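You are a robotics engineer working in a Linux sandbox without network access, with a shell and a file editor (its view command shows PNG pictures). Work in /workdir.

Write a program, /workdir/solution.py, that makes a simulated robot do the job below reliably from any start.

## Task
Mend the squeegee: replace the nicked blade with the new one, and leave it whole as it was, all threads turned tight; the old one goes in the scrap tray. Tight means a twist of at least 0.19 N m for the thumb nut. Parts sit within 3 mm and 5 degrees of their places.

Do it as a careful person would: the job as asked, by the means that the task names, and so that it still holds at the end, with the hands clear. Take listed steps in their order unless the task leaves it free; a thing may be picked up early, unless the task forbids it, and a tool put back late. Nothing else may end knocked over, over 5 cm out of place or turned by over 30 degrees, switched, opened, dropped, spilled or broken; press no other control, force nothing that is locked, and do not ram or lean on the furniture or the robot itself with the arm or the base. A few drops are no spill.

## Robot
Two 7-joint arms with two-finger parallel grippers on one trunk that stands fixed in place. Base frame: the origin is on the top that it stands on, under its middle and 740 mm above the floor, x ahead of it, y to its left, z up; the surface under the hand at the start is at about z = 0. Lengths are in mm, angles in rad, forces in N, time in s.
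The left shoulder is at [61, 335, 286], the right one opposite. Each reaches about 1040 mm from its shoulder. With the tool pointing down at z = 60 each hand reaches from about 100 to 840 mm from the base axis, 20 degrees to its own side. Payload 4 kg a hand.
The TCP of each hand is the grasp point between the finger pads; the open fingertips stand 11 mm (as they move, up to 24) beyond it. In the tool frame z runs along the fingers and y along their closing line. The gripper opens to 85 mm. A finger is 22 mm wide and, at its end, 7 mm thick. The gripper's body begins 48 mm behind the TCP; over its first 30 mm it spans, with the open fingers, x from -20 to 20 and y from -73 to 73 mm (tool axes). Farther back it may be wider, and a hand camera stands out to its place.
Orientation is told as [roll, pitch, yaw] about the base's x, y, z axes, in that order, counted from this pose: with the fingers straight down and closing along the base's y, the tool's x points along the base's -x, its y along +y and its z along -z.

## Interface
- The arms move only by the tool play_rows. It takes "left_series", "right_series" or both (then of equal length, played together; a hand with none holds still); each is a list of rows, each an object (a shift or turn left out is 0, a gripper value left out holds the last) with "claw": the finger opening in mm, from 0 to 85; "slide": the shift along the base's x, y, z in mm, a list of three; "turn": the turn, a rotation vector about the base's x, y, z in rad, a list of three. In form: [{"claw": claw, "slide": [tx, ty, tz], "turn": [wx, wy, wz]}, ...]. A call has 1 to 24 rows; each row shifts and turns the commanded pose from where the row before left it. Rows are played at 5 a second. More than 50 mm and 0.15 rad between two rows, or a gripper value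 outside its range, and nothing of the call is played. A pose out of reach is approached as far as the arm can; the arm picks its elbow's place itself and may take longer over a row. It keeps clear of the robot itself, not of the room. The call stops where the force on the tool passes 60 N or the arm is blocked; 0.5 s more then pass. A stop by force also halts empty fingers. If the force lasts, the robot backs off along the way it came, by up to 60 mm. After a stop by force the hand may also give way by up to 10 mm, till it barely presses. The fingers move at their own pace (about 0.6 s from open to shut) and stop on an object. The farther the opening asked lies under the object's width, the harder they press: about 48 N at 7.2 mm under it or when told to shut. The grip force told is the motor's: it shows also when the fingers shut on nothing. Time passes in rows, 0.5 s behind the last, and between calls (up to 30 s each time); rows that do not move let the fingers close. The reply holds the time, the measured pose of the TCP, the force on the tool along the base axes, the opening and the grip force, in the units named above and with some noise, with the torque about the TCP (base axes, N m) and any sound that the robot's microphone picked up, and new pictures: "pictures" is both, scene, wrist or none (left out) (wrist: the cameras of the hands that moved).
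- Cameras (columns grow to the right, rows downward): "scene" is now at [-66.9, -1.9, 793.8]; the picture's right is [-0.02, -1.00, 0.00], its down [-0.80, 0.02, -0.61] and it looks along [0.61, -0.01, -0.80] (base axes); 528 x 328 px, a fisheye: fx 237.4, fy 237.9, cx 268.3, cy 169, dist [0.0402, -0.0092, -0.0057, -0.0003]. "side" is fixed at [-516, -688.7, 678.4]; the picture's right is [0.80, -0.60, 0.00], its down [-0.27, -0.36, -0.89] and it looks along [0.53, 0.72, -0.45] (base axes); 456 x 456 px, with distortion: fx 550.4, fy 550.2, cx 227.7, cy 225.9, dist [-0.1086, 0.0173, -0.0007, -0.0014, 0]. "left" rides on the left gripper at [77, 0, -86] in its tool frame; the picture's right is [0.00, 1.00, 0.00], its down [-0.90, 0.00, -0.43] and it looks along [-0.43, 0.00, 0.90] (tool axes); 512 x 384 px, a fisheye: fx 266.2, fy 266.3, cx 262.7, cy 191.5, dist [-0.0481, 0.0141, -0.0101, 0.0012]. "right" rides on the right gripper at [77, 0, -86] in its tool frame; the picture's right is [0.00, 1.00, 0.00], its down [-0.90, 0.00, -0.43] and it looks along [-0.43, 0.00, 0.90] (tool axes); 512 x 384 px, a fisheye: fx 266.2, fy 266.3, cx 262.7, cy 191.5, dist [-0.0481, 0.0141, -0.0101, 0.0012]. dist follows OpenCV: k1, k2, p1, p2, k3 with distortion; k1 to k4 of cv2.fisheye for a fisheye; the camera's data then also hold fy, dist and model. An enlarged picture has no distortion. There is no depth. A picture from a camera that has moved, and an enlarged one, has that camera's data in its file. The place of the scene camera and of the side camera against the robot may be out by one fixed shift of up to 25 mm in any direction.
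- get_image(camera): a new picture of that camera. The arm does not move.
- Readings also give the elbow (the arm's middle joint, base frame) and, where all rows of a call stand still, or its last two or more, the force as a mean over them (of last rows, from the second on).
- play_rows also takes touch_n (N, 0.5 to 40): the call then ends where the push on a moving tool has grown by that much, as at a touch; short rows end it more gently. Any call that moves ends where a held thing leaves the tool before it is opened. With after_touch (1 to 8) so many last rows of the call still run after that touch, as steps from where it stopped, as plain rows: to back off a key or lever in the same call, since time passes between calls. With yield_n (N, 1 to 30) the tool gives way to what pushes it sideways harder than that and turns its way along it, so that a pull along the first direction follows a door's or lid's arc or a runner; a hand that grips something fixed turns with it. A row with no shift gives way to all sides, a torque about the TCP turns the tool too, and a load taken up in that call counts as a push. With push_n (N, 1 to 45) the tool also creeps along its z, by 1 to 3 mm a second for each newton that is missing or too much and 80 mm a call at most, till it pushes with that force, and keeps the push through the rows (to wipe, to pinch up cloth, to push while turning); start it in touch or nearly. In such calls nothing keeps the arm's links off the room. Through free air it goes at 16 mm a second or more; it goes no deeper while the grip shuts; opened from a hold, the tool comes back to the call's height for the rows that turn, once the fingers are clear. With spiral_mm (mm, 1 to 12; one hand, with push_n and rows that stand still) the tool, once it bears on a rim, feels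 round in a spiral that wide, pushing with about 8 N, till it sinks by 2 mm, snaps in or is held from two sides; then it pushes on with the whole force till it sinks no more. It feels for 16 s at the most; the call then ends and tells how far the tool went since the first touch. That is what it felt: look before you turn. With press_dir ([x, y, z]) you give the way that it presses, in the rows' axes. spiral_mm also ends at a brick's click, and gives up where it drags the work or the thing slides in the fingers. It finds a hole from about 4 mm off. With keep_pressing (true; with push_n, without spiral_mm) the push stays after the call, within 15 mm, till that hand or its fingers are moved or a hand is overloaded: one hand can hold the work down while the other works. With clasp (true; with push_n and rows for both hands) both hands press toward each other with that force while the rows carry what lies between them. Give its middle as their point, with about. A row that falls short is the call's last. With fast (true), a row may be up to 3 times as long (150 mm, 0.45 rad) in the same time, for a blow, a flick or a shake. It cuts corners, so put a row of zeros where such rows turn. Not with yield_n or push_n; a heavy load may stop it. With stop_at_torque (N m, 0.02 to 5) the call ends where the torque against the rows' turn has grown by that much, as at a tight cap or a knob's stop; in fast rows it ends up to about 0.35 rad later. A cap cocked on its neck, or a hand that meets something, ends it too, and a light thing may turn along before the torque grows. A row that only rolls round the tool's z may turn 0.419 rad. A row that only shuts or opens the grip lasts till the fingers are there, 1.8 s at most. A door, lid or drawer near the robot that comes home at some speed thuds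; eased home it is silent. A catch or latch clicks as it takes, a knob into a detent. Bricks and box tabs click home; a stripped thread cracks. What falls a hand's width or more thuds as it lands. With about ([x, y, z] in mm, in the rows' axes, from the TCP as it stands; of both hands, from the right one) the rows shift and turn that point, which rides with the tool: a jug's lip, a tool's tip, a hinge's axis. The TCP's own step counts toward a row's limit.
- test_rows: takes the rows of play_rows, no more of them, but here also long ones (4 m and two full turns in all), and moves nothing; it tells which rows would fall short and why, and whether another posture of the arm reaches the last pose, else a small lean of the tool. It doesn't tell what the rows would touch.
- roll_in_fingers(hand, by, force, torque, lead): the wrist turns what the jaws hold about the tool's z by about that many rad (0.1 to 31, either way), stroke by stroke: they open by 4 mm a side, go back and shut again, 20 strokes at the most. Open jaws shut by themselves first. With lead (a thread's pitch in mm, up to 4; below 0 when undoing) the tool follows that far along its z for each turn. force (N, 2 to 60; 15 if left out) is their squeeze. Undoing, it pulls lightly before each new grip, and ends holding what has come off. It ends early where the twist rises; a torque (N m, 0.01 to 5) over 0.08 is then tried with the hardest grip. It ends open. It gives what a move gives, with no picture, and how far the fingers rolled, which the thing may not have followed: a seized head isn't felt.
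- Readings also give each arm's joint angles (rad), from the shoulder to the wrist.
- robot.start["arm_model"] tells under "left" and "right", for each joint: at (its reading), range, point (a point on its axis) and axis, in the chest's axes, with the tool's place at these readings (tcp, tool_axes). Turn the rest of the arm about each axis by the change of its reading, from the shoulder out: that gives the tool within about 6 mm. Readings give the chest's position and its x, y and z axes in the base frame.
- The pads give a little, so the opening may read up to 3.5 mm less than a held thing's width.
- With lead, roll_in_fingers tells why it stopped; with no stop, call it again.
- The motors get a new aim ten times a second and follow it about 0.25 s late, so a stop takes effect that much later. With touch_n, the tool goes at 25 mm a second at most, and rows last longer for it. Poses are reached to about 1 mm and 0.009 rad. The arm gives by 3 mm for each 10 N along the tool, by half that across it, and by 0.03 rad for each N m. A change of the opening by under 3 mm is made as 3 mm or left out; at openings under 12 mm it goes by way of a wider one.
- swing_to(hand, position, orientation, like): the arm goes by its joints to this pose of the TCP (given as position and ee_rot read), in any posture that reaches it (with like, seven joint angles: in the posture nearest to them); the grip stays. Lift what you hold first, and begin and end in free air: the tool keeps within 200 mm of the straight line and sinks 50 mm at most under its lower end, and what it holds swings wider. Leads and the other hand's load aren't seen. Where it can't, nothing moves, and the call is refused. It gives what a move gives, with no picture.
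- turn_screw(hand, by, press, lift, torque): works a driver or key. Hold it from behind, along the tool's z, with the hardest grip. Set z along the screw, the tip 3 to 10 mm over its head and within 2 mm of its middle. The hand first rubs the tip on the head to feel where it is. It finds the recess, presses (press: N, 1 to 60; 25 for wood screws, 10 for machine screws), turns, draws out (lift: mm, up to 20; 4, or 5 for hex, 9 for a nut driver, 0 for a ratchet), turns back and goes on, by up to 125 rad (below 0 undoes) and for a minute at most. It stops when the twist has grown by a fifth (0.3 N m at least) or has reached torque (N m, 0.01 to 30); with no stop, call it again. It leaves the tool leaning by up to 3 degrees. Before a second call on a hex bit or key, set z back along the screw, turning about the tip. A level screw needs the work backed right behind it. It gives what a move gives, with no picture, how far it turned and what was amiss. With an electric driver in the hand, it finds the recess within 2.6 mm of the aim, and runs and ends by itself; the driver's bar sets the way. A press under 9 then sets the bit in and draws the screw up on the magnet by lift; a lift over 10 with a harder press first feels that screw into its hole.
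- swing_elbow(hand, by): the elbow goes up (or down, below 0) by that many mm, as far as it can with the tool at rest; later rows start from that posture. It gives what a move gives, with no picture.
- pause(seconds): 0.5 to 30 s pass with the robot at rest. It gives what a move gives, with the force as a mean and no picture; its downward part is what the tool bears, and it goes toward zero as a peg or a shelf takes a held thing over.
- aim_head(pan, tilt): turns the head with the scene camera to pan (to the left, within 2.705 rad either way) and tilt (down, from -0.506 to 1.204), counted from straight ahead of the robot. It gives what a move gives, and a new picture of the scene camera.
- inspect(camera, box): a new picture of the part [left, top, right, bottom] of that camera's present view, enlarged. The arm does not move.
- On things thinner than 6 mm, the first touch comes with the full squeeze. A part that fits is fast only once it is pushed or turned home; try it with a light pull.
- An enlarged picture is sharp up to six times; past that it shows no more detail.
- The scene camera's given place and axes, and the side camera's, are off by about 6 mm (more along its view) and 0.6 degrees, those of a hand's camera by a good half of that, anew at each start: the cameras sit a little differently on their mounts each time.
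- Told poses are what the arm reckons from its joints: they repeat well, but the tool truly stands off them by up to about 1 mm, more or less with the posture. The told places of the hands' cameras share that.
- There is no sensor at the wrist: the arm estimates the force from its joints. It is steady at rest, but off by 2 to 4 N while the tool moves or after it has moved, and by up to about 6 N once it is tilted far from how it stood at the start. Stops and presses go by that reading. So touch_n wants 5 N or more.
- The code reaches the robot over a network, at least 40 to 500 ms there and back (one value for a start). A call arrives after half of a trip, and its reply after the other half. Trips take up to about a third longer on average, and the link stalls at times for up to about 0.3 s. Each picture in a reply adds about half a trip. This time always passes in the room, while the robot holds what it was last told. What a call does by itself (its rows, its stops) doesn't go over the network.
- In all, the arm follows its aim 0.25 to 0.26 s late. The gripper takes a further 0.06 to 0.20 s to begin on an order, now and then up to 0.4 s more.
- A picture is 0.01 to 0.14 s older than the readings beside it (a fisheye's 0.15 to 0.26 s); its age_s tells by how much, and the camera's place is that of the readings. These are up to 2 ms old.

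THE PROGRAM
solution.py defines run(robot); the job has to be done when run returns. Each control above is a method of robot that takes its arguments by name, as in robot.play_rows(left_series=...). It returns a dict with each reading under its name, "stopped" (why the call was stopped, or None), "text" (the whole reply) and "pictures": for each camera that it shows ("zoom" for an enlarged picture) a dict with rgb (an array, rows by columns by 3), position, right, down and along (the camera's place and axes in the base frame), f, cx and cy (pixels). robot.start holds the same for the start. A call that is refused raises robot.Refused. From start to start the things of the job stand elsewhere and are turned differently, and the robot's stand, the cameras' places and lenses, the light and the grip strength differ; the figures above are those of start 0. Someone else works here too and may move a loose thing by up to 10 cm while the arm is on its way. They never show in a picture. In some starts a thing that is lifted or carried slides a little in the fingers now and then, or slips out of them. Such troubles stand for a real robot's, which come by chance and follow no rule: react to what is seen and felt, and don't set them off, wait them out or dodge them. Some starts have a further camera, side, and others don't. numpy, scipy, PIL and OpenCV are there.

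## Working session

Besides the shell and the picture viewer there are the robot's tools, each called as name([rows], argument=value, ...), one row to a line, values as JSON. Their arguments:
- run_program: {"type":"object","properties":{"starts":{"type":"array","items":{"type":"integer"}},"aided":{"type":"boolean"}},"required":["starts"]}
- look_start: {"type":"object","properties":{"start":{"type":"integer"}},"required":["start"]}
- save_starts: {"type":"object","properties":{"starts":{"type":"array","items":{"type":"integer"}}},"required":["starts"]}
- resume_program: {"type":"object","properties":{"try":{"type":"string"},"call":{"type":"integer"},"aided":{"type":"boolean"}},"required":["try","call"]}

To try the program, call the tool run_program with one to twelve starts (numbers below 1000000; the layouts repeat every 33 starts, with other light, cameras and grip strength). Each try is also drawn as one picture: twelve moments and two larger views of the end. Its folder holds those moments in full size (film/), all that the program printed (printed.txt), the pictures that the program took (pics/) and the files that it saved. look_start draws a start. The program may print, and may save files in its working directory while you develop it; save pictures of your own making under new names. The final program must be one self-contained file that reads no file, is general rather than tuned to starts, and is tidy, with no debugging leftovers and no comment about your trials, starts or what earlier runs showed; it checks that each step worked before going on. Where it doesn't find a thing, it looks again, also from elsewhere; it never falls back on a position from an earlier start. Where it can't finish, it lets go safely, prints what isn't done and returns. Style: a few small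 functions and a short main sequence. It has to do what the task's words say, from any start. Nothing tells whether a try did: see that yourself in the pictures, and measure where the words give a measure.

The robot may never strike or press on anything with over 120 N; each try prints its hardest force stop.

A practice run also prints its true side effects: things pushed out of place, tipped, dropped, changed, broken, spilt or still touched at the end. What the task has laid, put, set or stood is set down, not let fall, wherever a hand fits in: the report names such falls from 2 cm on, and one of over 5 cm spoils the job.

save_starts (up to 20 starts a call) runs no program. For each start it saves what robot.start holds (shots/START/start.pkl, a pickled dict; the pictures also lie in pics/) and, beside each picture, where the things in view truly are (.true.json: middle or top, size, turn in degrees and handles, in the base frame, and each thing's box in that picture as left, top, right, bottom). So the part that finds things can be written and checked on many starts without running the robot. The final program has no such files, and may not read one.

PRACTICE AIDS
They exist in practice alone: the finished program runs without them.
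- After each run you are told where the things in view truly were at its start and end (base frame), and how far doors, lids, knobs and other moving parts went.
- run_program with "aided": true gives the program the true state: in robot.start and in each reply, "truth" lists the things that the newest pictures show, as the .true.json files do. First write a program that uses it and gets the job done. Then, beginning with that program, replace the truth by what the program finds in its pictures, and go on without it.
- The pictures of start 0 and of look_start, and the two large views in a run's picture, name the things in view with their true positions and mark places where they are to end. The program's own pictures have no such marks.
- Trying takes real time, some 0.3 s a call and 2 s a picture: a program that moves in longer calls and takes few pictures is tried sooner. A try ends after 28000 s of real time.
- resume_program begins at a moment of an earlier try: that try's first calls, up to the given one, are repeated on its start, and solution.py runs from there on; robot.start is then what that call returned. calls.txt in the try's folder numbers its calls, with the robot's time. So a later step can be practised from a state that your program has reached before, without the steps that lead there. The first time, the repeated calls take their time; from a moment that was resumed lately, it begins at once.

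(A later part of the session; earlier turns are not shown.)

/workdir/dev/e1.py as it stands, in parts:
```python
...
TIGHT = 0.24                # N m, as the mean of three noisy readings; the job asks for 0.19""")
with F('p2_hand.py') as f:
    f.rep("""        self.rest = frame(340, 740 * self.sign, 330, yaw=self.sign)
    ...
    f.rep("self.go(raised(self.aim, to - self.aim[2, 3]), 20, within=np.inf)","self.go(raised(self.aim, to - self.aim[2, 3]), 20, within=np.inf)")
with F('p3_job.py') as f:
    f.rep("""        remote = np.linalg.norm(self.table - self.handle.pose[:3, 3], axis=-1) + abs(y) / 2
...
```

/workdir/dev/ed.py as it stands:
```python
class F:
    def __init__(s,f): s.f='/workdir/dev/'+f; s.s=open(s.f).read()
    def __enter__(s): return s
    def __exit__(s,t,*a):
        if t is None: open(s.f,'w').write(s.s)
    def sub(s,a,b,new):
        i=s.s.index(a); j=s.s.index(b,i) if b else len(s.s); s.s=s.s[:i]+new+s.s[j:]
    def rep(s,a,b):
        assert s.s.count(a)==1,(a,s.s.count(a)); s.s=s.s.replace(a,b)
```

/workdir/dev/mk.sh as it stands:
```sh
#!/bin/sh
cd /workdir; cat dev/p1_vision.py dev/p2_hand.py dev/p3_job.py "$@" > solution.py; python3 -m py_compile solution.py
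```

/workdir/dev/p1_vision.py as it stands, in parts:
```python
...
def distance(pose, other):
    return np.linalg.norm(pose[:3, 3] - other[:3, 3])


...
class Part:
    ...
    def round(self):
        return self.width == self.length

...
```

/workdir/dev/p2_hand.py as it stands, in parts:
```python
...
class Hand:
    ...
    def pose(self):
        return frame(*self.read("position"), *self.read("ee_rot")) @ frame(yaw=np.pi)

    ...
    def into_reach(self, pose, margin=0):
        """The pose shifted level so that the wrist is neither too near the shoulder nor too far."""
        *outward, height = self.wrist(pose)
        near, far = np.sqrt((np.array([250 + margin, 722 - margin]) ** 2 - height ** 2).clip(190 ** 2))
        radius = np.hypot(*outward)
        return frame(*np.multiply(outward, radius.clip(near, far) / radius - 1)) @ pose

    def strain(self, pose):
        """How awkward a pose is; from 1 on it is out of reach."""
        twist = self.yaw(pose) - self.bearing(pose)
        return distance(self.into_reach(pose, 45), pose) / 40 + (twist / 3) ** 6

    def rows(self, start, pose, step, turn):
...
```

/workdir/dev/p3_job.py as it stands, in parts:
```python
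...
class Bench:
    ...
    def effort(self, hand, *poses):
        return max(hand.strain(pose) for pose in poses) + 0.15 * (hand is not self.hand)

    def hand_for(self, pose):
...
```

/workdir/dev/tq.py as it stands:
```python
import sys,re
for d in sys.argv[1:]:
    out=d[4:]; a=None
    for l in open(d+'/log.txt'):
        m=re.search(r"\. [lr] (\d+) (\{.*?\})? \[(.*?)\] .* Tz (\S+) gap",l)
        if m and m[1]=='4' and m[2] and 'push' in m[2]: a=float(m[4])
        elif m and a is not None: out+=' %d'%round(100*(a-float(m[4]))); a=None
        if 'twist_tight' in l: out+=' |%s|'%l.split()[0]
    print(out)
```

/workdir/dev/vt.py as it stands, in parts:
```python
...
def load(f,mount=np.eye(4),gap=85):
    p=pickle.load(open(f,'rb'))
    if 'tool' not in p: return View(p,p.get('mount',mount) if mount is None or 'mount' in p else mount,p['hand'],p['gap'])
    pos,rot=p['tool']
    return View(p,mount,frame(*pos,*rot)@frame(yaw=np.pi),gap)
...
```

```bash
cd /workdir/runs; awk '$1<=75' 023_start30/log.txt | grep -E ' \. r |!!!|>>|swing' | sed -E 's/ F \[.*gap/ gap/; s/ +/ /g' | cut -c1-170 | head -50
```

```text
 0 0.0 >> survey 
 0 0.0 >> park left
 6 21.6 swing [340.1, 740.4, 340.3] [-0.852, 0.449, 0.211, 1.176, -0.091, 1.525, 0.042]
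 6 21.6 >> park right
 7 23.6 . r 5 [454.9, -67.7, 340.2] [-0.002, -0.004, 0.002] gap 85.1 0.0 j [ 0.3 0.4 -0.4 2.4] 
 8 29.2 . r 22 [459.3, -305.6, 340.4] [-0.002, 0.002, -3.068] gap 85.1 0.1 j [0.2 0.2 0.2 0.1] 
 9 31.3 . r 5 [421.5, -508.4, 340.5] [-0.002, 0.0, 2.697] gap 85.1 0.2 j [-0.1 0.2 0.5 0.1] 
 10 34.2 . r 6 [341.1, -739.2, 340.3] [0.004, -0.002, 2.175] gap 85.1 0.1 j [-0.6 0.5 0.7 0.2] 
 11 36.4 . r 1 [339.4, -740.3, 340.3] [0.0, 0.0, 2.143] gap 85.1 0.0 j [-0.6 0.5 0.7 0.2] 
 11 36.4 >> overview 
 11 36.4 >> park left
 13 39.3 >> locate handle left
 28 78.8 >> locate handle right
 28 78.8 >> park left
 34 97.1 . r 7 [443.3, -452.4, 340.8] [-0.002, -0.002, 2.84] gap 85.1 0.0 j [-0. 0.2 0.4 0.1] 
 35 100.2 . r 6 [434.8, -191.9, 340.5] [0.0, 0.0, -2.773] gap 85.1 0.0 j [0.4 0.2 0.1 0. ] 
 36 102.9 . r 7 [305.0, 79.2, 339.8] [0.004, 0.0, -2.105] gap 85.1 0.0 j [ 0.9 0.4 -0.2 -0.1] 
 37 107.9 . r 16 [253.9, 73.1, 145.3] [0.002, 0.001, 1.979] gap 85.1 0.0 j [ 1.3 0.5 0.3 -2.1] 
 40 113.5 . r 11 [291.9, 75.3, 145.6] [0.004, 0.0, -2.901] gap 85.1 0.0 j [ 1. 0.5 -0.1 -0.9] 
 43 119.2 . r 12 [309.6, 64.7, 145.4] [0.002, 0.002, -1.303] gap 85.1 0.1 j [ 0.7 0.6 -0.5 0.5] 
 46 124.7 . r 10 [325.8, 30.3, 145.4] [0.002, 0.002, 0.096] gap 85.1 0.2 j [ 0.4 0.7 -0.9 1.8] 
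 48 126.2 >> locate scrap tray
 49 133.8 . r 24 [323.3, -199.6, 154.6] [0.002, 0.004, 3.091] gap 85.1 0.2 j [ 0.4 0.2 -0.1 -0.6] 
 50 135.4 . r 3 [323.3, -229.0, 156.0] [0.0, 0.002, 2.683] gap 85.1 0.1 j [ 0.3 0.2 -0. -0.8] 
 53 141.3 . r 12 [330.4, -249.1, 156.2] [0.0, -0.002, -1.995] gap 85.1 0.1 j [ 0.1 0.2 -0.3 0.8] 
 55 143.0 >> locate new blade
 56 147.4 . r 10 [330.1, -249.5, 340.5] [0.0, -0.002, -2.0] gap 85.1 0.0 j [ 0. -0.1 -0.2 0.9] 
 57 149.5 . r 4 [371.2, -83.1, 340.0] [0.0, 0.0, -2.461] gap 85.1 0.1 j [ 0.6 0.2 -0.1 -0. ] 
 58 152.2 . r 4 [259.2, 12.8, 339.9] [0.002, 0.0, -2.091] gap 85.1 0.0 j [ 0.8 0.2 -0.3 -0.1] 
 59 154.6 . r 7 [159.6, 240.7, 339.5] [-0.003, 0.002, -1.748] gap 85.1 0.0 j [ 1.3 0.7 -0.4 -0.1] 
 60 156.9 . r 6 [157.1, 253.4, 312.0] [-0.001, 0.0, -1.866] gap 85.1 0.0 j [ 1.3 0.7 -0.4 -0.2] 
 60 156.9 !!! TROUBLE measure the right hand did not get there: out of reach
 60 156.9 >> recover 
 61 158.5 . r 3 [157.3, 253.5, 315.8] [-0.001, 0.0, -1.867] gap 85.1 0.0 j [ 1.3 0.7 -0.4 -0.2] 
 61 158.5 >> park right
 62 162.3 . r 10 [387.1, -102.8, 339.7] [-0.003, 0.002, -2.519] gap 85.1 0.0 j [ 0.5 0.2 -0.1 -0. ] 
 63 164.9 . r 7 [454.9, -405.2, 339.3] [0.004, -0.004, 2.967] gap 85.1 0.1 j [-0. 0.2 0.2 0.1] 
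 64 168.2 . r 8 [340.8, -739.7, 340.0] [0.005, 0.0, 2.18] gap 85.1 0.2 j [-0.6 0.5 0.6 0.2] 
 65 170.4 . r 1 [339.5, -740.0, 339.7] [0.0, 0.003, 2.142] gap 85.1 0.0 j [-0.6 0.5 0.6 0.2] 
 65 170.4 >> survey 
 65 170.4 >> park left
 66 171.6 >> park right
 67 173.0 . r 1 [339.6, -740.0, 339.5] [0.0, 0.003, 2.142] gap 85.1 0.0 j [-0.6 0.5 0.6 0.2] 
 67 173.0 >> overview 
 67 173.0 >> park right
 68 174.3 . r 1 [339.6, -740.0, 339.5] [0.0, 0.003, 2.142] gap 85.1 0.0 j [-0.6 0.5 0.6 0.2] 
 69 175.8 >> locate handle left
 69 175.8 >> park right
 70 183.2 . r 1 [339.6, -740.0, 339.5] [0.0, 0.003, 2.143] gap 85.1 0.0 j [-0.6 0.5 0.6 0.2] 
```

```bash
cd /workdir/runs; grep -E 'spot' 023_start30/log.txt | cut -c1-230 | head -8; ls 023_start30/pics | head -5; grep -c 'swing \[' 023_*/log.txt
```

```text
  13   39.3    spot v001 handle (280.00,0.00) 720 4.00 -> ((0.80,[299.1 82.7 0.0 0.0 0.0 -58.0])) 
  13   39.3    spot v001 scrap tray (280.00,0.00) 720 4.00 -> ((0.69,[337.1 -235.6 0.0 0.0 0.0 -24.0])) 
  13   39.3    spot v001 new blade (280.00,0.00) 720 4.00 -> ((0.62,[172.7 336.0 0.0 0.0 0.0 -2.0]),(0.62,[167.7 328.6 13.0 0.0 0.0 -4.0]),(0.60,[163.1 320.9 28.0 0.0 0.0 -4.0])) (4.2s)
  69  175.8    spot v012 handle (280.00,0.00) 720 4.00 -> ((0.81,[301.2 79.3 0.0 0.0 0.0 -58.0])) 
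  69  175.8    spot v012 scrap tray (280.00,0.00) 720 4.00 -> ((0.67,[337.1 -235.6 0.0 0.0 0.0 -24.0])) 
  69  175.8    spot v012 new blade (280.00,0.00) 720 4.00 -> ((0.58,[167.7 328.6 13.0 0.0 0.0 -4.0]),(0.58,[172.7 336.0 0.0 0.0 0.0 -2.0]),(0.57,[163.1 320.9 28.0 0.0 0.0 -4.0])) (3.5s)
 114  282.5    spot v019 handle (280.00,0.00) 720 4.00 -> ((0.81,[301.2 79.3 0.0 0.0 0.0 -58.0])) 
 114  282.5    spot v019 scrap tray (280.00,0.00) 720 4.00 -> ((0.68,[337.1 -235.6 0.0 0.0 0.0 -24.0])) 
000_left.json
000_left.png
000_right.json
000_right.png
000_scene.json
023_start29/log.txt:0
023_start30/log.txt:4
023_start32/log.txt:1
023_start35/log.txt:10
023_start36/log.txt:0
023_start37/log.txt:4
023_start39/log.txt:0
023_start40/log.txt:0
023_start41/log.txt:1
023_start71/log.txt:4
023_start84/log.txt:1
023_start97/log.txt:0
```

```bash
cd /workdir/runs; for a in "29 196 203" "35 201 207" "35 240 246" "35 322 328" "35 481 489"; do set -- $a; echo "== $1"; ../dev/lg 023_start$1 $2 $3 ' \. |!!!|TRUE|EXTRA|grasp' 150 | sed -E 's/ Tz \S+//'; done
```

```text
== 29
197 . r 3 [260.5,19.4,65.5] [-0.002,-0.006,-1.74] F [-1.7,0.4,-0.8] gap 39.5 0.1 
198 . r 10 touch [260.6,19.2,46.3] [-0.004,0.005,-1.742] F [-0.6,-0.2,0.2] gap 39.5 0 
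199 . r 2 [260.6,19.3,46.3] [-0.002,0.005,-1.742] F [-0.8,-0.3,2.3] gap 30 36 
199 TRUE clamp bar 261,20,25 y-10 t1; nicked blade 248,22,16 y-10 t1
200 . r 7 [260.7,18.9,72.2] [-0.004,0.005,-1.742] F [0.2,1.2,-3.3] gap 30 35.8 
200 TRUE handle 293,14,18 y-10 t0; clamp bar 261,20,51 y-10 t1; nicked blade 248,22,16 y-10 t0
201 . r 6 [173.3,28.9,72] [-0.002,0.005,-1.742] F [0.6,-0.1,-0.9] gap 14.8 0.1 stopped in row 6 (right hand): the held thing left the tool; the
201 TRUE clamp bar 181,30,4 y-10 t0
201 !!! TROUBLE lower the clamp bar is not in the fingers
202 . r 3 [172.9,29,75.9] [-0.002,0.005,-1.742] F [-1,0.3,-1.3] gap 25.5 0.1 
203 . r 14 [172.8,28.7,341.1] [-0.002,0.007,-1.742] F [-1.2,-0.1,-1.5] gap 25.5 0.1 
== 35
202 . l 3 [188.3,-101,64.8] [0,-0.004,0.996] F [-1.2,-0.1,0.8] gap 40.5 0 
203 . l 10 touch [188.3,-100.9,45.2] [0.001,0,1.002] F [-1.1,-0.3,-1.3] gap 40.5 0 
204 . l 2 [188.3,-101.9,45.7] [0.003,0,1.002] F [-0.6,0.1,0.4] gap 29.9 44.1 
205 . l 7 [188.7,-101.6,70.7] [0.001,0,1.002] F [1.1,1.5,-2.5] gap 29.9 44.4 
205 TRUE clamp bar 188,-102,50 y-32 t0
206 . l 24 [234.5,-14.7,70.6] [0.002,0.002,1] F [-0.2,-1.1,0] gap 14.3 0.1 stopped in row 7 (left hand): the held thing left the tool; the co
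206 TRUE clamp bar 207,-47,33 y-33 t40
206 !!! TROUBLE lower the clamp bar is not in the fingers
207 . l 3 [234.1,-14.9,74.2] [0.002,0.002,1.002] F [0.3,0.4,-1.8] gap 25.5 0.1 
== 35
240 . r 6 [216.1,-11.8,106] [0.671,0,-2.148] F [0.2,-2,-1.7] gap 39.6 0 
243 . r 3 [215.4,-11.6,70] [0.672,-0.002,-2.149] F [0.4,-2,0.1] gap 39.6 0 
244 . r 10 touch [214.9,-11.5,51.5] [0.67,0,-2.149] F [-0.5,-0.3,2.5] gap 39.6 0.1 
244 TRUE clamp bar 201,-46,29 y-42 t27; nicked blade 177,-95,18 y-32 t10
245 . r 2 [215.2,-12,49.9] [0.668,0.002,-2.15] F [-0.6,-0.9,-1.2] gap 14.7 0 
245 TRUE handle 220,-126,18 y-35 t0; clamp bar 204,-50,25 y-59 t0; nicked blade 182,-100,16 y-35 t0
245 !!! TROUBLE grasp the clamp bar is not in the fingers
246 . r 3 [214.7,-11.9,53.8] [0.668,0.002,-2.148] F [-0.9,-1.3,-1.9] gap 25.5 0.1 
== 35
324 . r 3 [182.5,-100.4,53.8] [-0.005,0,-2.187] F [-0.8,-0.4,0.1] gap 66 0.2 
325 . r 10 touch [182.5,-100.8,34] [0.002,0.004,-2.187] F [-0.9,-1.1,0.7] gap 66 0.1 
326 . r 2 [182.4,-100.8,34] [0.002,0.006,-2.187] F [-1.5,-1.3,1.7] gap 56.1 44.2 
326 TRUE nicked blade 182,-100,17 y-35 t0
327 . r 9 [182.7,-100.9,68.4] [0.002,0.005,-2.189] F [-0.9,-1.6,-0.8] gap 41.1 0 stopped in row 9 (right hand): the held thing left the tool; 
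327 TRUE nicked blade 183,-100,16 y-35 t0
327 !!! TROUBLE lift_off the nicked blade is not in the fingers
328 . r 3 [182.7,-100.6,72.4] [0.002,0.005,-2.187] F [-0.1,-1.2,-1.2] gap 51.9 0 
== 35
481 . l 6 [411.7,250.5,80] [0,-0.002,-2.599] F [-1.1,0.9,-0.6] gap 40.7 0 
484 . l 3 [412.4,250.8,44.4] [0,-0.002,-2.601] F [-0.4,2.6,-0.6] gap 40.7 0 
485 . l 10 touch [412.1,250.3,24.8] [0,0,-2.601] F [0.6,0.9,2] gap 40.7 0.2 
486 . l 2 [412,250.4,24.8] [0,0,-2.601] F [1.8,3.1,-0.7] gap 29.9 43.4 
487 . l 12 [411.9,250.9,71.7] [0,0,-2.601] F [1.2,-0.1,-3.4] gap 29.9 43.8 
487 TRUE clamp bar 412,251,51 y-59 t0
488 . l 24 [254.5,40.5,72.2] [-0.002,0.005,-2.344] F [0.3,2.2,0.2] gap 14.7 0.1 stopped in row 18 (left hand): the held thing left the tool; 
488 TRUE new blade 183,-100,18 y-35 t9; clamp bar 273,51,15 y-52 t12; nut 374,5,8 y260 t0
488 !!! TROUBLE bring the clamp bar is not in the fingers
489 . l 3 [254.6,40.3,76.2] [-0.002,0.004,-2.344] F [1.3,0.9,-1.2] gap 25.5 0.1 
489 TRUE nut 374,4,8 y266 t0
```

```bash
cd /workdir/runs; for a in "29 348 352" "37 303 308" "37 330 336" "39 252 257" "97 350 356"; do set -- $a; echo "== $1"; ../dev/lg 023_start$1 $2 $3 ' \. |!!!|TRUE|EXTRA|grasp|fit' 150 | sed -E 's/ Tz \S+//; s/ F \S+//'; done; grep -h 'left the tool' 01[389]_*/log.txt | wc -l; grep -l 'left the tool' 01[389]_*/log.txt
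```

```text
== 29
348 . r 3 [379.7,-272.9,340] [-0.002,0.005,-2.948] gap 85.1 0.1 
349 . r 13 [379.7,-272.2,79.5] [-0.005,0.001,-1.149] gap 40 0.1 
349 TRUE clamp bar 396,-283,4 y24 t0
350 TRUE clamp bar 425,-303,4 y25 t0
351 fit v064 [380.1 -272.7 -0.5 0 0 24.2] -> ([379.7 -275.2 -0.5 0 0 24.4],0.21)
351 !!! TROUBLE grasp the clamp bar is not where it should be
352 . r 3 [379.6,-272.4,84.3] [-0.004,0.002,-1.15] gap 51.2 0 
== 37
303 fit v058 [346.1 88.4 -0.3 0 0 -116.1] -> ([345.9 88.6 -0.3 0 0 -116.2],0.78)
304 . r 3 [346.2,88.7,44.4] [0.003,0,2.683] gap 40.3 0 
305 . r 10 touch [346.6,88.2,25] [0.003,0,2.683] gap 40.3 0.1 
306 . r 2 [346.5,88.3,25.2] [0.002,0,2.683] gap 29.9 43.7 
306 TRUE clamp bar 346,88,4 y244 t0
307 . r 12 [345.5,88.6,58] [0.002,0,2.683] gap 14.4 0 stopped in row 9 (right hand): the held thing left the tool; the comman
307 TRUE clamp bar 347,89,4 y244 t0
307 !!! TROUBLE lift_off the clamp bar is not in the fingers
308 . r 3 [345.8,88.3,62.5] [0.002,0,2.683] gap 25.6 0.1 
== 37
330 >> grasp right clamp bar [0 34.5 24.8 0 0 90]
331 . r 15 [377.1,72.5,78.7] [0.006,0.002,2.677] gap 40.7 0.1 
333 fit v063 [346.4 88.3 -0.7 0 0 -116.6] -> ([345.8 88.9 -0.7 0 0 -116.5],0.82)
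334 . r 3 [376.6,73.7,44.2] [0.002,0,2.681] gap 40.3 0 
334 TRUE clamp bar 313,131,4 y244 t0
335 . r 10 touch [377.4,74,30.3] [-0.005,0,2.681] gap 40.7 0.1 stopped in row 10 (right hand): the force on the tool changed b
335 !!! TROUBLE grasp something is in the fingers' way at the clamp bar
336 . r 3 [376.4,73.3,34.1] [-0.004,0,2.681] gap 51.5 0.1 
336 TRUE clamp bar 313,131,4 y243 t0
== 39
252 . r 2 [224.5,26.4,32.6] [0.003,0.002,-1.782] gap 56.1 38.1 
252 TRUE nicked blade 225,26,17 y-12 t0
253 . r 9 [225.2,26,66.4] [0.002,0.002,-1.782] gap 56.1 38.1 
253 TRUE nicked blade 225,25,50 y-12 t1
254 . r 24 [354,-309.6,65.8] [-0.007,-0.002,-1.175] gap 56.1 38 
254 TRUE nicked blade 354,-311,50 y23 t1
255 . r 3 [370.8,-352.8,65.9] [-0.007,-0.002,-1.1] gap 56.1 38.1 
255 TRUE nicked blade 371,-354,50 y27 t1
256 . r 22 touch [370.6,-352.2,57.8] [-0.007,-0.002,-1.1] gap 41.1 0 stopped in row 5 (right hand): the held thing left the t
256 TRUE nicked blade 381,-348,9 y28 t0; scrap tray 372,-352,15 y27 t0
256 !!! TROUBLE feel the nicked blade is not in the fingers
257 . r 3 [370.3,-351.5,61.9] [-0.007,-0.002,-1.1] gap 52.5 0 
== 97
350 . r 7 [282.6,1,80.6] [-0.005,-0.002,-1.805] gap 36.4 0.1 
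352 fit v069 [281.9 1.8 0.7 0 0 -13.2] -> ([282.2 1.6 0.7 0 0 -13.2],0.99)
353 . r 3 [283.2,1,45.2] [-0.005,-0.003,-1.801] gap 36.4 0 
353 TRUE nut 230,-50,8 y231 t0
354 . r 10 touch [282.5,0.9,25.9] [0.004,0,-1.801] gap 36.4 0.1 
355 . r 2 [282.5,0.8,25.8] [0.004,0,-1.801] gap 10.4 0 
355 !!! TROUBLE grasp the first nut is not in the fingers
356 . r 3 [282.2,0.6,30.2] [0.004,0,-1.801] gap 21.6 0.1 
4
018_start1/log.txt
019_start10/log.txt
019_start19/log.txt
```

View /workdir/runs/023_start35/film.png

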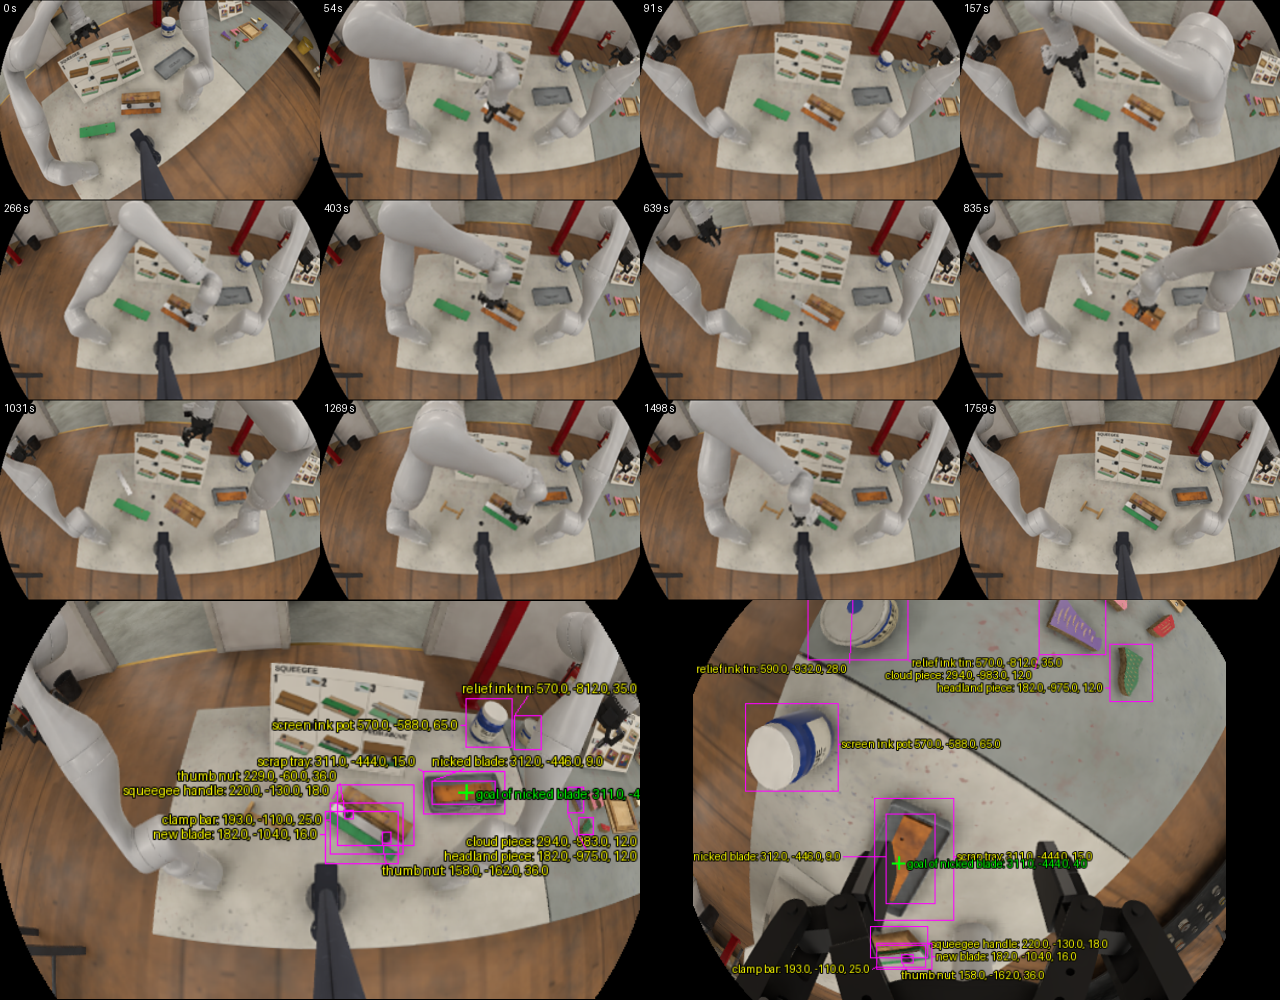

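```bash
cd /workdir/runs; ../dev/lg 023_start35 548 560 ' \. |!!!|TRUE|EXTRA|grasp' 150 | sed -E 's/ Tz \S+//'; grep -n 'TRUE' 023_start35/log.txt | grep -oE '^[0-9]+: *[0-9]+|thumb nut [0-9,-]+' | paste -sd' ' | grep -oE '[0-9]+ thumb nut [23][0-9][0-9],-?[0-9]+,8' | awk '!s[$4]++' | head; python3 - <<'E'
import json,glob
f=sorted(glob.glob('/workdir/shots/2/pics/*scene*.true.json'))[0]
d=json.load(open(f))
for t in (d if isinstance(d,list) else d.get('things',d)):
    if 'leaflet' in str(t): print(t)
E
```

```text
549 . l 12 [180.3,-100.2,144.2] [0.002,0.002,2.663] F [0.2,0.2,-1.8] gap 85.1 0.2 
552 >> grasp left first nut [0 0 25.1 0 0 -90]
553 . l 8 [374.4,5.7,79.1] [0.004,0,1.568] F [0.4,1.9,0.3] gap 35.6 0.1 
556 . l 3 [374.2,4.1,44.2] [0.002,-0.002,1.571] F [0.9,1.1,-0.3] gap 35.6 0 
557 . l 9 touch [374.7,4.1,25.5] [-0.002,0,1.571] F [-2.2,1.3,2.5] gap 35.6 0 
557 TRUE leaflet 493,-47,133 y-8 t0
558 . l 2 [374.6,4.2,24.6] [-0.002,0,1.571] F [0,0.4,-0.8] gap 25.3 43.5 
558 TRUE nut 375,4,8 y266 t0
559 . l 12 [374.8,4.2,70.6] [-0.004,0.002,1.571] F [1,1,-2.4] gap 25.3 44 
559 TRUE nut 375,4,54 y266 t0
560 . l 16 [160.3,-85.2,70] [-0.002,-0.003,0.955] F [2.1,0.7,0.3] gap 25.3 43.5 
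560 TRUE nut 161,-85,53 y227 t0
135 thumb nut 300,57,8
488 thumb nut 374,5,8
489 thumb nut 374,4,8
558 thumb nut 375,4,8
{'name': 'leaflet', 'centre': [486.0, -44.0, 133.0], 'size': [420.0, 193.0, 265.0], 'yaw': -98.0, 'tilt': 0, 'foot_top_z': [0.0, 265.0], 'box': [205, 59, 341, 144]}
```

```bash
cd /workdir/runs; python3 ../dev/tq.py 022_* 023_* | python3 -c "
import sys,re,numpy as np
M=[];B=[];A=[]
for l in sys.stdin:
    for seg in re.split(r'\|\d+\|',l.split(None,1)[1] if len(l.split())>1 else ''):
        v=np.array([int(x) for x in seg.split()])
        if len(v)>=9:
            m3=np.convolve(v,np.ones(3)/3,'valid')
            end=np.argmax(m3>=24) if (m3>=24).any() else len(v)+1
            f=v[:max(end-1,0)]
            if len(f)>=4: M.append(round(np.convolve(f,np.ones(3)/3,'valid').max())); B.append(round(f.mean())); A+=list(np.convolve(f,np.ones(3)/3,'valid'))
print(sorted(M)); print(sorted(B)); print(np.mean(A),np.std(A),len(A))
"
```

```text
[-4, -3, -2, 0, 0, 0, 0, 0, 1, 1, 2, 2, 2, 3, 3, 4, 4, 4, 4, 5, 6, 6, 6, 6, 7, 7, 7, 8, 8, 8, 8, 8, 9, 11, 11, 11, 11, 14, 17]
[-8, -8, -6, -5, -4, -3, -2, -2, -2, -1, -1, -1, -1, 0, 0, 0, 1, 1, 1, 1, 1, 2, 2, 2, 2, 2, 2, 2, 2, 2, 2, 2, 2, 3, 4, 4, 4, 5, 8]
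0.40764790764790765 4.662181848180815 462
```

```bash
cd /workdir/dev; python3 - <<'E'
from ed import F
with F('p2_hand.py') as f:
    f.rep("""        return distance(self.into_reach(pose, 45), pose) / 40 + (twist / 3) ** 6
""","""        from_other_arm = np.hypot(*pose[:2, 3] - self.shoulder[:2] * (1, -1))
        return (distance(self.into_reach(pose, 45), pose) + max(0, 230 - from_other_arm)) / 40 + (twist / 3) ** 6
""")
with F('p3_job.py') as f:
    f.rep("""        return max(hand.strain(pose) for pose in poses) + 0.15 * (hand is not self.hand)
""","""        \"\"\"How awkward the poses are for a hand. The one at work is preferred, unless it keeps failing.\"\"\"
        preferred = self.hand if self.setbacks < 2 else self.hands[self.setbacks % 2]
        return max(hand.strain(pose) for pose in poses) + 0.15 * (hand is not preferred)
""")
E
cd /workdir; python3 - <<'E'
import json,glob,numpy as np
for s in range(33):
    T={}
    for f in glob.glob(f'shots/{s}/pics/*.true.json'):
        d=json.load(open(f))
        for t in (d if isinstance(d,list) else d['things']):
            if 'centre' in t and t['name'] in('new blade','scrap tray','thumb nut','nicked blade'): T[t['name'],tuple(t['centre'])]=t
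    o=[]
    for (n,c),t in T.items():
        r=min(np.hypot(c[0]-61,c[1]-335),np.hypot(c[0]-61,c[1]+335))
        if r<175: o.append('%s %d,%d r%d y%d'%(n,c[0],c[1],r,t['yaw']+90))
    if o: print(s,'; '.join(o))
E
```

```text
0 thumb nut 167,245 r139 y26
3 scrap tray 222,-299 r164 y-12
6 new blade 225,337 r164 y29
7 scrap tray 230,-377 r174 y-26
9 new blade 180,217 r167 y11
13 new blade 188,299 r132 y-1
14 thumb nut 216,281 r164 y-9; nicked blade 194,222 r174 y-9
20 new blade 164,259 r128 y8
30 new blade 164,321 r103 y-2
32 new blade 219,280 r167 y-12; scrap tray 230,-319 r169 y5
```

```bash
cd /workdir && dev/mk.sh dev/p9_debug.py
```

```text
(no output)
```

run_program(starts=[30,63,96,46,86,66,80,129], aided=true)

```text
start 30: the program ran to its end; ended at 1262 s after 515 calls; force stops 0; side effects: none; picture: runs/024_start30/film.png
truly, at the start (base frame, mm): squeegee handle middle [323.0, 52.0, 18.0], turned -147.0 degrees; new blade middle [164.0, 321.0, 17.0], turned -92.0 degrees; clamp bar middle [305.0, 80.0, 25.0], turned -147.0 degrees; thumb nut middle [357.0, 114.0, 36.0], turned -147.0 degrees; thumb nut middle [253.0, 46.0, 36.0], turned -147.0 degrees; nicked blade middle [298.0, 91.0, 16.0], turned -147.0 degrees; scrap top [345.0, -233.0, 4.0], turned -114.0 degrees; leaflet middle [593.0, 76.0, 133.0], turned -92.0 degrees; scrap tray middle [345.0, -233.0, 15.0], turned -114.0 degrees; blade rest middle [164.0, 321.0, 6.0], turned -92.0 degrees; screen ink pot middle [620.0, -388.0, 65.0], turned -102.0 degrees
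truly, at the end (base frame, mm): squeegee handle middle [323.0, 52.0, 18.0], turned -147.0 degrees; new blade middle [164.0, 321.0, 17.0], turned -92.0 degrees; clamp bar middle [305.0, 80.0, 25.0], turned -147.0 degrees; thumb nut middle [357.0, 114.0, 36.0], turned -147.0 degrees; thumb nut middle [253.0, 46.0, 36.0], turned -147.0 degrees; nicked blade middle [298.0, 91.0, 16.0], turned -147.0 degrees; scrap top [345.0, -233.0, 4.0], turned -114.0 degrees; cloud piece middle [344.0, -783.0, 12.0], turned -78.0 degrees; headland piece middle [232.0, -775.0, 12.0], turned -73.0 degrees; sky piece middle [330.0, -904.0, 12.0], turned -99.0 degrees; hull piece middle [220.0, -912.0, 12.0], turned -104.0 degrees; relief ink tin middle [640.0, -732.0, 28.0], turned -67.0 degrees; relief ink tin middle [620.0, -612.0, 35.0], turned -84.0 degrees
Setback: the right hand did not get there: out of reach.
Setback: the right hand did not get there: out of reach.
Setback: the right hand did not get there: out of reach.
Setback: the right hand did not get there: out of reach.
Setback: the right hand did not get there: out of reach.
Setback: the right hand did not get there: out of reach.
Setback: the right hand did not get there: out of reach.
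Setback: the right hand did not get there: out of reach.
Setback: the right hand did not get there: out of reach.
Setback: the right hand did not get there: out of reach.
Not done: survey
Not done: take off first nut
Not done: take off second nut
Not done: take off clamp bar
Not done: scrap nicked blade
Not done: mount new blade
Not done: mount clamp bar
Not done: tighten first nut
Not done: tighten second nut

start 63: the program ran to its end; ended at 982 s after 355 calls; force stops 0; side effects: none; picture: runs/024_start63/film.png
truly, at the start (base frame, mm): squeegee handle middle [323.0, 52.0, 18.0], turned -147.0 degrees; new blade middle [164.0, 321.0, 17.0], turned -92.0 degrees; clamp bar middle [305.0, 80.0, 25.0], turned -147.0 degrees; thumb nut middle [357.0, 114.0, 36.0], turned -147.0 degrees; thumb nut middle [253.0, 46.0, 36.0], turned -147.0 degrees; nicked blade middle [298.0, 91.0, 16.0], turned -147.0 degrees; scrap top [345.0, -233.0, 4.0], turned -114.0 degrees; leaflet middle [593.0, 76.0, 133.0], turned -92.0 degrees; scrap tray middle [345.0, -233.0, 15.0], turned -114.0 degrees; screen ink pot middle [620.0, -388.0, 65.0], turned -102.0 degrees
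truly, at the end (base frame, mm): squeegee handle middle [323.0, 56.0, 18.0], turned -147.0 degrees; new blade middle [164.0, 321.0, 17.0], turned -92.0 degrees; clamp bar middle [349.0, 289.0, 4.0], turned 178.0 degrees; thumb nut middle [299.0, 207.0, 8.0], turned 101.0 degrees; thumb nut middle [189.0, 127.0, 8.0], turned 97.0 degrees; nicked blade middle [344.0, -232.0, 9.0], turned -114.0 degrees; scrap top [345.0, -233.0, 4.0], turned -114.0 degrees; cloud piece middle [344.0, -783.0, 12.0], turned -78.0 degrees; headland piece middle [232.0, -775.0, 12.0], turned -73.0 degrees; sky piece middle [330.0, -904.0, 12.0], turned -99.0 degrees; hull piece middle [220.0, -912.0, 12.0], turned -104.0 degrees; relief ink tin middle [640.0, -732.0, 28.0], turned -67.0 degrees; relief ink tin middle [620.0, -612.0, 35.0], turned -84.0 degrees
Setback: the right hand did not get there: out of reach.
Setback: the right hand did not get there: out of reach.
Setback: the right hand did not get there: out of reach.
Setback: the right hand did not get there: out of reach.
Setback: the right hand did not get there: out of reach.
Setback: the right hand did not get there: out of reach.
Setback: the right hand did not get there: out of reach.
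Setback: the right hand did not get there: out of reach.
Setback: the right hand did not get there: out of reach.
Setback: the right hand did not get there: out of reach.
Not done: mount new blade
Not done: mount clamp bar
Not done: tighten first nut
Not done: tighten second nut

start 96: the program ran to its end; ended at 1487 s after 720 calls; force stops 0; side effects: none; picture: runs/024_start96/film.png
truly, at the start (base frame, mm): squeegee handle middle [323.0, 52.0, 18.0], turned -147.0 degrees; new blade middle [164.0, 321.0, 17.0], turned -92.0 degrees; clamp bar middle [305.0, 80.0, 25.0], turned -147.0 degrees; thumb nut middle [357.0, 114.0, 36.0], turned -147.0 degrees; thumb nut middle [253.0, 46.0, 36.0], turned -147.0 degrees; nicked blade middle [298.0, 91.0, 16.0], turned -147.0 degrees; scrap top [345.0, -233.0, 4.0], turned -114.0 degrees; leaflet middle [593.0, 76.0, 133.0], turned -92.0 degrees; scrap tray middle [345.0, -233.0, 15.0], turned -114.0 degrees; blade rest middle [164.0, 321.0, 6.0], turned -92.0 degrees
truly, at the end (base frame, mm): squeegee handle middle [323.0, 52.0, 18.0], turned -147.0 degrees; new blade middle [164.0, 321.0, 17.0], turned -92.0 degrees; clamp bar middle [305.0, 80.0, 25.0], turned -147.0 degrees; thumb nut middle [357.0, 114.0, 36.0], turned -147.0 degrees; thumb nut middle [253.0, 46.0, 36.0], turned -147.0 degrees; nicked blade middle [298.0, 91.0, 16.0], turned -147.0 degrees; scrap top [345.0, -233.0, 4.0], turned -114.0 degrees; cloud piece middle [344.0, -783.0, 12.0], turned -78.0 degrees; headland piece middle [232.0, -775.0, 12.0], turned -73.0 degrees; sky piece middle [330.0, -904.0, 12.0], turned -99.0 degrees; hull piece middle [220.0, -912.0, 12.0], turned -104.0 degrees; relief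 ink tin middle [640.0, -732.0, 28.0], turned -67.0 degrees; relief ink tin middle [620.0, -612.0, 35.0], turned -84.0 degrees
Setback: the right hand did not get there: out of reach.
Setback: the right hand did not get there: out of reach.
Setback: the right hand did not get there: out of reach.
Setback: the right hand did not get there: out of reach.
Setback: the right hand did not get there: out of reach.
Setback: the right hand did not get there: out of reach.
Setback: the right hand did not get there: out of reach.
Setback: the right hand did not get there: out of reach.
Setback: the right hand did not get there: out of reach.
Setback: the right hand did not get there: out of reach.
Not done: survey
Not done: take off first nut
Not done: take off second nut
Not done: take off clamp bar
Not done: scrap nicked blade
Not done: mount new blade
Not done: mount clamp bar
Not done: tighten first nut
Not done: tighten second nut

start 46: the program ran to its end; ended at 1066 s after 513 calls; force stops 0; side effects: none; picture: runs/024_start46/film.png
truly, at the start (base frame, mm): squeegee handle middle [265.0, 9.0, 18.0], turned -101.0 degrees; new blade middle [188.0, 299.0, 17.0], turned -91.0 degrees; clamp bar middle [233.0, 16.0, 25.0], turned -101.0 degrees; thumb nut middle [245.0, 77.0, 36.0], turned -101.0 degrees; thumb nut middle [220.0, -45.0, 36.0], turned -101.0 degrees; nicked blade middle [220.0, 18.0, 16.0], turned -101.0 degrees; scrap top [369.0, -345.0, 4.0], turned -93.0 degrees; leaflet middle [577.0, 10.0, 133.0], turned -85.0 degrees; scrap tray middle [369.0, -345.0, 15.0], turned -93.0 degrees; blade rest middle [188.0, 299.0, 6.0], turned -91.0 degrees; screen ink pot middle [620.0, -488.0, 65.0], turned -102.0 degrees
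truly, at the end (base frame, mm): squeegee handle middle [265.0, 9.0, 18.0], turned -101.0 degrees; new blade middle [188.0, 299.0, 17.0], turned -91.0 degrees; clamp bar middle [233.0, 16.0, 25.0], turned -101.0 degrees; thumb nut middle [245.0, 77.0, 36.0], turned -101.0 degrees; thumb nut middle [220.0, -45.0, 36.0], turned -101.0 degrees; nicked blade middle [220.0, 18.0, 16.0], turned -101.0 degrees; scrap top [369.0, -345.0, 4.0], turned -93.0 degrees; cloud piece middle [344.0, -883.0, 12.0], turned -78.0 degrees; headland piece middle [232.0, -875.0, 12.0], turned -73.0 degrees; relief ink tin middle [620.0, -712.0, 35.0], turned -84.0 degrees; sky piece middle [330.0, -1004.0, 12.0], turned -99.0 degrees; hull piece middle [220.0, -1012.0, 12.0], turned -104.0 degrees; relief ink tin middle [640.0, -832.0, 28.0], turned -67.0 degrees
Setback: the right hand did not get there: out of reach.
Setback: the right hand did not get there: out of reach.
Setback: the right hand did not get there: out of reach.
Setback: the right hand did not get there: out of reach.
Setback: the right hand did not get there: out of reach.
Setback: the right hand did not get there: out of reach.
Setback: the right hand did not get there: out of reach.
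Setback: the right hand did not get there: out of reach.
Setback: the right hand did not get there: out of reach.
Setback: the right hand did not get there: out of reach.
Not done: survey
Not done: take off first nut
Not done: take off second nut
Not done: take off clamp bar
Not done: scrap nicked blade
Not done: mount new blade
Not done: mount clamp bar
Not done: tighten first nut
Not done: tighten second nut

start 86: the program ran to its end; ended at 1310 s after 600 calls; force stops 0; side effects: none; picture: runs/024_start86/film.png
truly, at the start (base frame, mm): squeegee handle middle [219.0, -26.0, 18.0], turned -92.0 degrees; new blade middle [164.0, 259.0, 17.0], turned -82.0 degrees; clamp bar middle [186.0, -25.0, 25.0], turned -92.0 degrees; thumb nut middle [189.0, 37.0, 36.0], turned -92.0 degrees; thumb nut middle [184.0, -87.0, 36.0], turned -92.0 degrees; nicked blade middle [173.0, -25.0, 16.0], turned -92.0 degrees; scrap top [324.0, -377.0, 4.0], turned -101.0 degrees; leaflet middle [480.0, 21.0, 133.0], turned -85.0 degrees; scrap tray middle [324.0, -377.0, 15.0], turned -101.0 degrees; screen ink pot middle [620.0, -538.0, 65.0], turned -102.0 degrees; blade rest middle [164.0, 259.0, 6.0], turned -82.0 degrees
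truly, at the end (base frame, mm): squeegee handle middle [221.0, -27.0, 18.0], turned -91.0 degrees; new blade middle [175.0, -25.0, 16.0], turned -91.0 degrees; clamp bar middle [189.0, -26.0, 25.0], turned -92.0 degrees; thumb nut middle [270.0, 244.0, 8.0], turned 145.0 degrees; thumb nut middle [210.0, -74.0, 25.0], turned 87.0 degrees; nicked blade middle [324.0, -377.0, 9.0], turned -101.0 degrees; scrap top [324.0, -377.0, 4.0], turned -101.0 degrees; cloud piece middle [344.0, -933.0, 12.0], turned -78.0 degrees; headland piece middle [233.0, -925.0, 12.0], turned -73.0 degrees; relief ink tin middle [620.0, -762.0, 35.0], turned -84.0 degrees; screen ink pot middle [620.0, -538.0, 65.0], turned -102.0 degrees
Setback: the first nut is not in the fingers.
Setback: the right hand did not get there: out of reach.
Setback: the left hand did not get there: out of reach.
Setback: the right hand did not get there: stopped in row 3 (right hand): the arm was blocked (arm near the robot's body); the commanded pose is now the measured one.
Setback: the left hand did not get there: out of reach.
Setback: the right hand did not get there: out of reach.
Setback: the left hand did not get there: out of reach.
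Setback: the right hand did not get there: out of reach.
Setback: the left hand did not get there: out of reach.
Not done: tighten first nut
Not done: tighten second nut

start 66: the program ran to its end; ended at 1678 s after 735 calls; force stops 0; side effects: none; picture: runs/024_start66/film.png
truly, at the start (base frame, mm): squeegee handle middle [223.0, 203.0, 18.0], turned -64.0 degrees; new blade middle [242.0, 537.0, 17.0], turned -124.0 degrees; clamp bar middle [194.0, 189.0, 25.0], turned -64.0 degrees; thumb nut middle [167.0, 245.0, 36.0], turned -64.0 degrees; thumb nut middle [221.0, 133.0, 36.0], turned -64.0 degrees; nicked blade middle [182.0, 183.0, 16.0], turned -64.0 degrees; scrap top [171.0, -88.0, 4.0], turned -77.0 degrees; leaflet middle [495.0, 228.0, 133.0], turned -83.0 degrees; scrap tray middle [171.0, -88.0, 15.0], turned -77.0 degrees; blade rest middle [242.0, 537.0, 6.0], turned -124.0 degrees; screen ink pot middle [620.0, -288.0, 65.0], turned -102.0 degrees
truly, at the end (base frame, mm): squeegee handle middle [223.0, 205.0, 18.0], turned -66.0 degrees; new blade middle [182.0, 186.0, 16.0], turned -65.0 degrees; clamp bar middle [193.0, 192.0, 25.0], turned -66.0 degrees; thumb nut middle [168.0, 248.0, 42.0], turned 159.0 degrees; thumb nut middle [219.0, 135.0, 36.0], turned 140.0 degrees; nicked blade middle [171.0, -89.0, 9.0], turned -77.0 degrees; scrap top [171.0, -88.0, 4.0], turned -77.0 degrees; sky piece middle [329.0, -804.0, 12.0], turned -99.0 degrees; cloud piece middle [344.0, -683.0, 12.0], turned -78.0 degrees; headland piece middle [232.0, -675.0, 12.0], turned -73.0 degrees; hull piece middle [219.0, -812.0, 12.0], turned -104.0 degrees; blade rest middle [242.0, 537.0, 6.0], turned -124.0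 degrees; relief ink tin middle [640.0, -632.0, 28.0], turned -67.0 degrees
The first nut resists with 0.24 N m.
Setback: the right hand did not get there: out of reach.
Setback: the right hand did not get there: out of reach.
Setback: the right hand did not get there: out of reach.
Setback: the right hand did not get there: out of reach.
Setback: the right hand did not get there: out of reach.
Setback: the right hand did not get there: out of reach.
Setback: the right hand did not get there: out of reach.
Setback: the right hand did not get there: out of reach.
Setback: the right hand did not get there: out of reach.
Not done: tighten second nut

start 80: the program ran to its end; ended at 2489 s after 1041 calls; force stops 0; side effects: none; picture: runs/024_start80/film.png
truly, at the start (base frame, mm): squeegee handle middle [239.0, 215.0, 18.0], turned -99.0 degrees; new blade middle [198.0, 501.0, 17.0], turned -117.0 degrees; clamp bar middle [206.0, 220.0, 25.0], turned -99.0 degrees; thumb nut middle [216.0, 281.0, 36.0], turned -99.0 degrees; thumb nut middle [197.0, 158.0, 36.0], turned -99.0 degrees; nicked blade middle [194.0, 222.0, 16.0], turned -99.0 degrees; scrap top [185.0, -90.0, 4.0], turned -81.0 degrees; leaflet middle [477.0, 146.0, 133.0], turned -76.0 degrees; scrap tray middle [185.0, -90.0, 15.0], turned -81.0 degrees; blade rest middle [198.0, 501.0, 6.0], turned -117.0 degrees
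truly, at the end (base frame, mm): squeegee handle middle [238.0, 216.0, 18.0], turned -99.0 degrees; new blade middle [356.0, 511.0, 5.0], turned -151.0 degrees; clamp bar middle [298.0, -379.0, 4.0], turned -110.0 degrees; thumb nut middle [323.0, 398.0, 8.0], turned 149.0 degrees; thumb nut middle [307.0, 14.0, 8.0], turned 152.0 degrees; nicked blade middle [186.0, -90.0, 9.0], turned -81.0 degrees; scrap top [185.0, -90.0, 4.0], turned -81.0 degrees; sky piece middle [329.0, -804.0, 12.0], turned -99.0 degrees; cloud piece middle [344.0, -683.0, 12.0], turned -78.0 degrees; headland piece middle [232.0, -675.0, 12.0], turned -73.0 degrees; hull piece middle [219.0, -812.0, 12.0], turned -104.0 degrees; blade rest middle [198.0, 501.0, 6.0], turned -117.0 degrees; relief ink tin middle [640.0, -632.0, 28.0], turned -67.0 degrees
Setback: the new blade does not go down to its place.
Setback: the new blade does not go down to its place.
Setback: the new blade does not go down to its place.
Setback: the new blade does not go down to its place.
Setback: the new blade does not go down to its place.
Setback: the new blade does not go down to its place.
Setback: the new blade does not go down to its place.
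Setback: the new blade does not go down to its place.
Setback: the new blade does not go down to its place.
Not done: mount new blade
Not done: mount clamp bar
Not done: tighten first nut
Not done: tighten second nut

start 129: the program ran to its end; ended at 1909 s after 882 calls; force stops 0; side effects: none; picture: runs/024_start129/film.png
truly, at the start (base frame, mm): squeegee handle middle [323.0, 52.0, 18.0], turned -147.0 degrees; new blade middle [164.0, 321.0, 17.0], turned -92.0 degrees; clamp bar middle [305.0, 80.0, 25.0], turned -147.0 degrees; thumb nut middle [357.0, 114.0, 36.0], turned -147.0 degrees; thumb nut middle [253.0, 46.0, 36.0], turned -147.0 degrees; nicked blade middle [298.0, 91.0, 16.0], turned -147.0 degrees; scrap top [345.0, -233.0, 4.0], turned -114.0 degrees; leaflet middle [593.0, 76.0, 133.0], turned -92.0 degrees; scrap tray middle [345.0, -233.0, 15.0], turned -114.0 degrees; screen ink pot middle [620.0, -388.0, 65.0], turned -102.0 degrees; blade rest middle [164.0, 321.0, 6.0], turned -92.0 degrees
truly, at the end (base frame, mm): squeegee handle middle [324.0, 55.0, 18.0], turned -147.0 degrees; new blade middle [164.0, 321.0, 17.0], turned -92.0 degrees; clamp bar middle [377.0, 419.0, 4.0], turned -147.0 degrees; thumb nut middle [282.0, 195.0, 8.0], turned 100.0 degrees; thumb nut middle [186.0, 131.0, 8.0], turned 109.0 degrees; nicked blade middle [347.0, -232.0, 9.0], turned -114.0 degrees; scrap top [345.0, -233.0, 4.0], turned -114.0 degrees; cloud piece middle [344.0, -783.0, 12.0], turned -78.0 degrees; headland piece middle [232.0, -775.0, 12.0], turned -73.0 degrees; sky piece middle [330.0, -904.0, 12.0], turned -99.0 degrees; hull piece middle [220.0, -912.0, 12.0], turned -104.0 degrees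; relief ink tin middle [620.0, -612.0, 35.0], turned -84.0 degrees; relief ink tin middle [640.0, -732.0, 28.0], turned -67.0 degrees
Setback: the right hand did not get there: out of reach.
Setback: the right hand did not get there: out of reach.
Setback: the right hand did not get there: out of reach.
Setback: the right hand did not get there: out of reach.
Setback: the right hand did not get there: out of reach.
Setback: the right hand did not get there: out of reach.
Setback: the right hand did not get there: out of reach.
Setback: the clamp bar is not in the fingers.
Setback: the right hand did not get there: out of reach.
Setback: the right hand did not get there: out of reach.
Setback: the right hand did not get there: out of reach.
Setback: the right hand did not get there: out of reach.
Setback: the right hand did not get there: out of reach.
Setback: the right hand did not get there: out of reach.
Setback: the right hand did not get there: out of reach.
Setback: the right hand did not get there: out of reach.
Setback: the right hand did not get there: out of reach.
Setback: the right hand did not get there: out of reach.
Not done: mount new blade
Not done: mount clamp bar
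Not done: tighten first nut
Not done: tighten second nut
```

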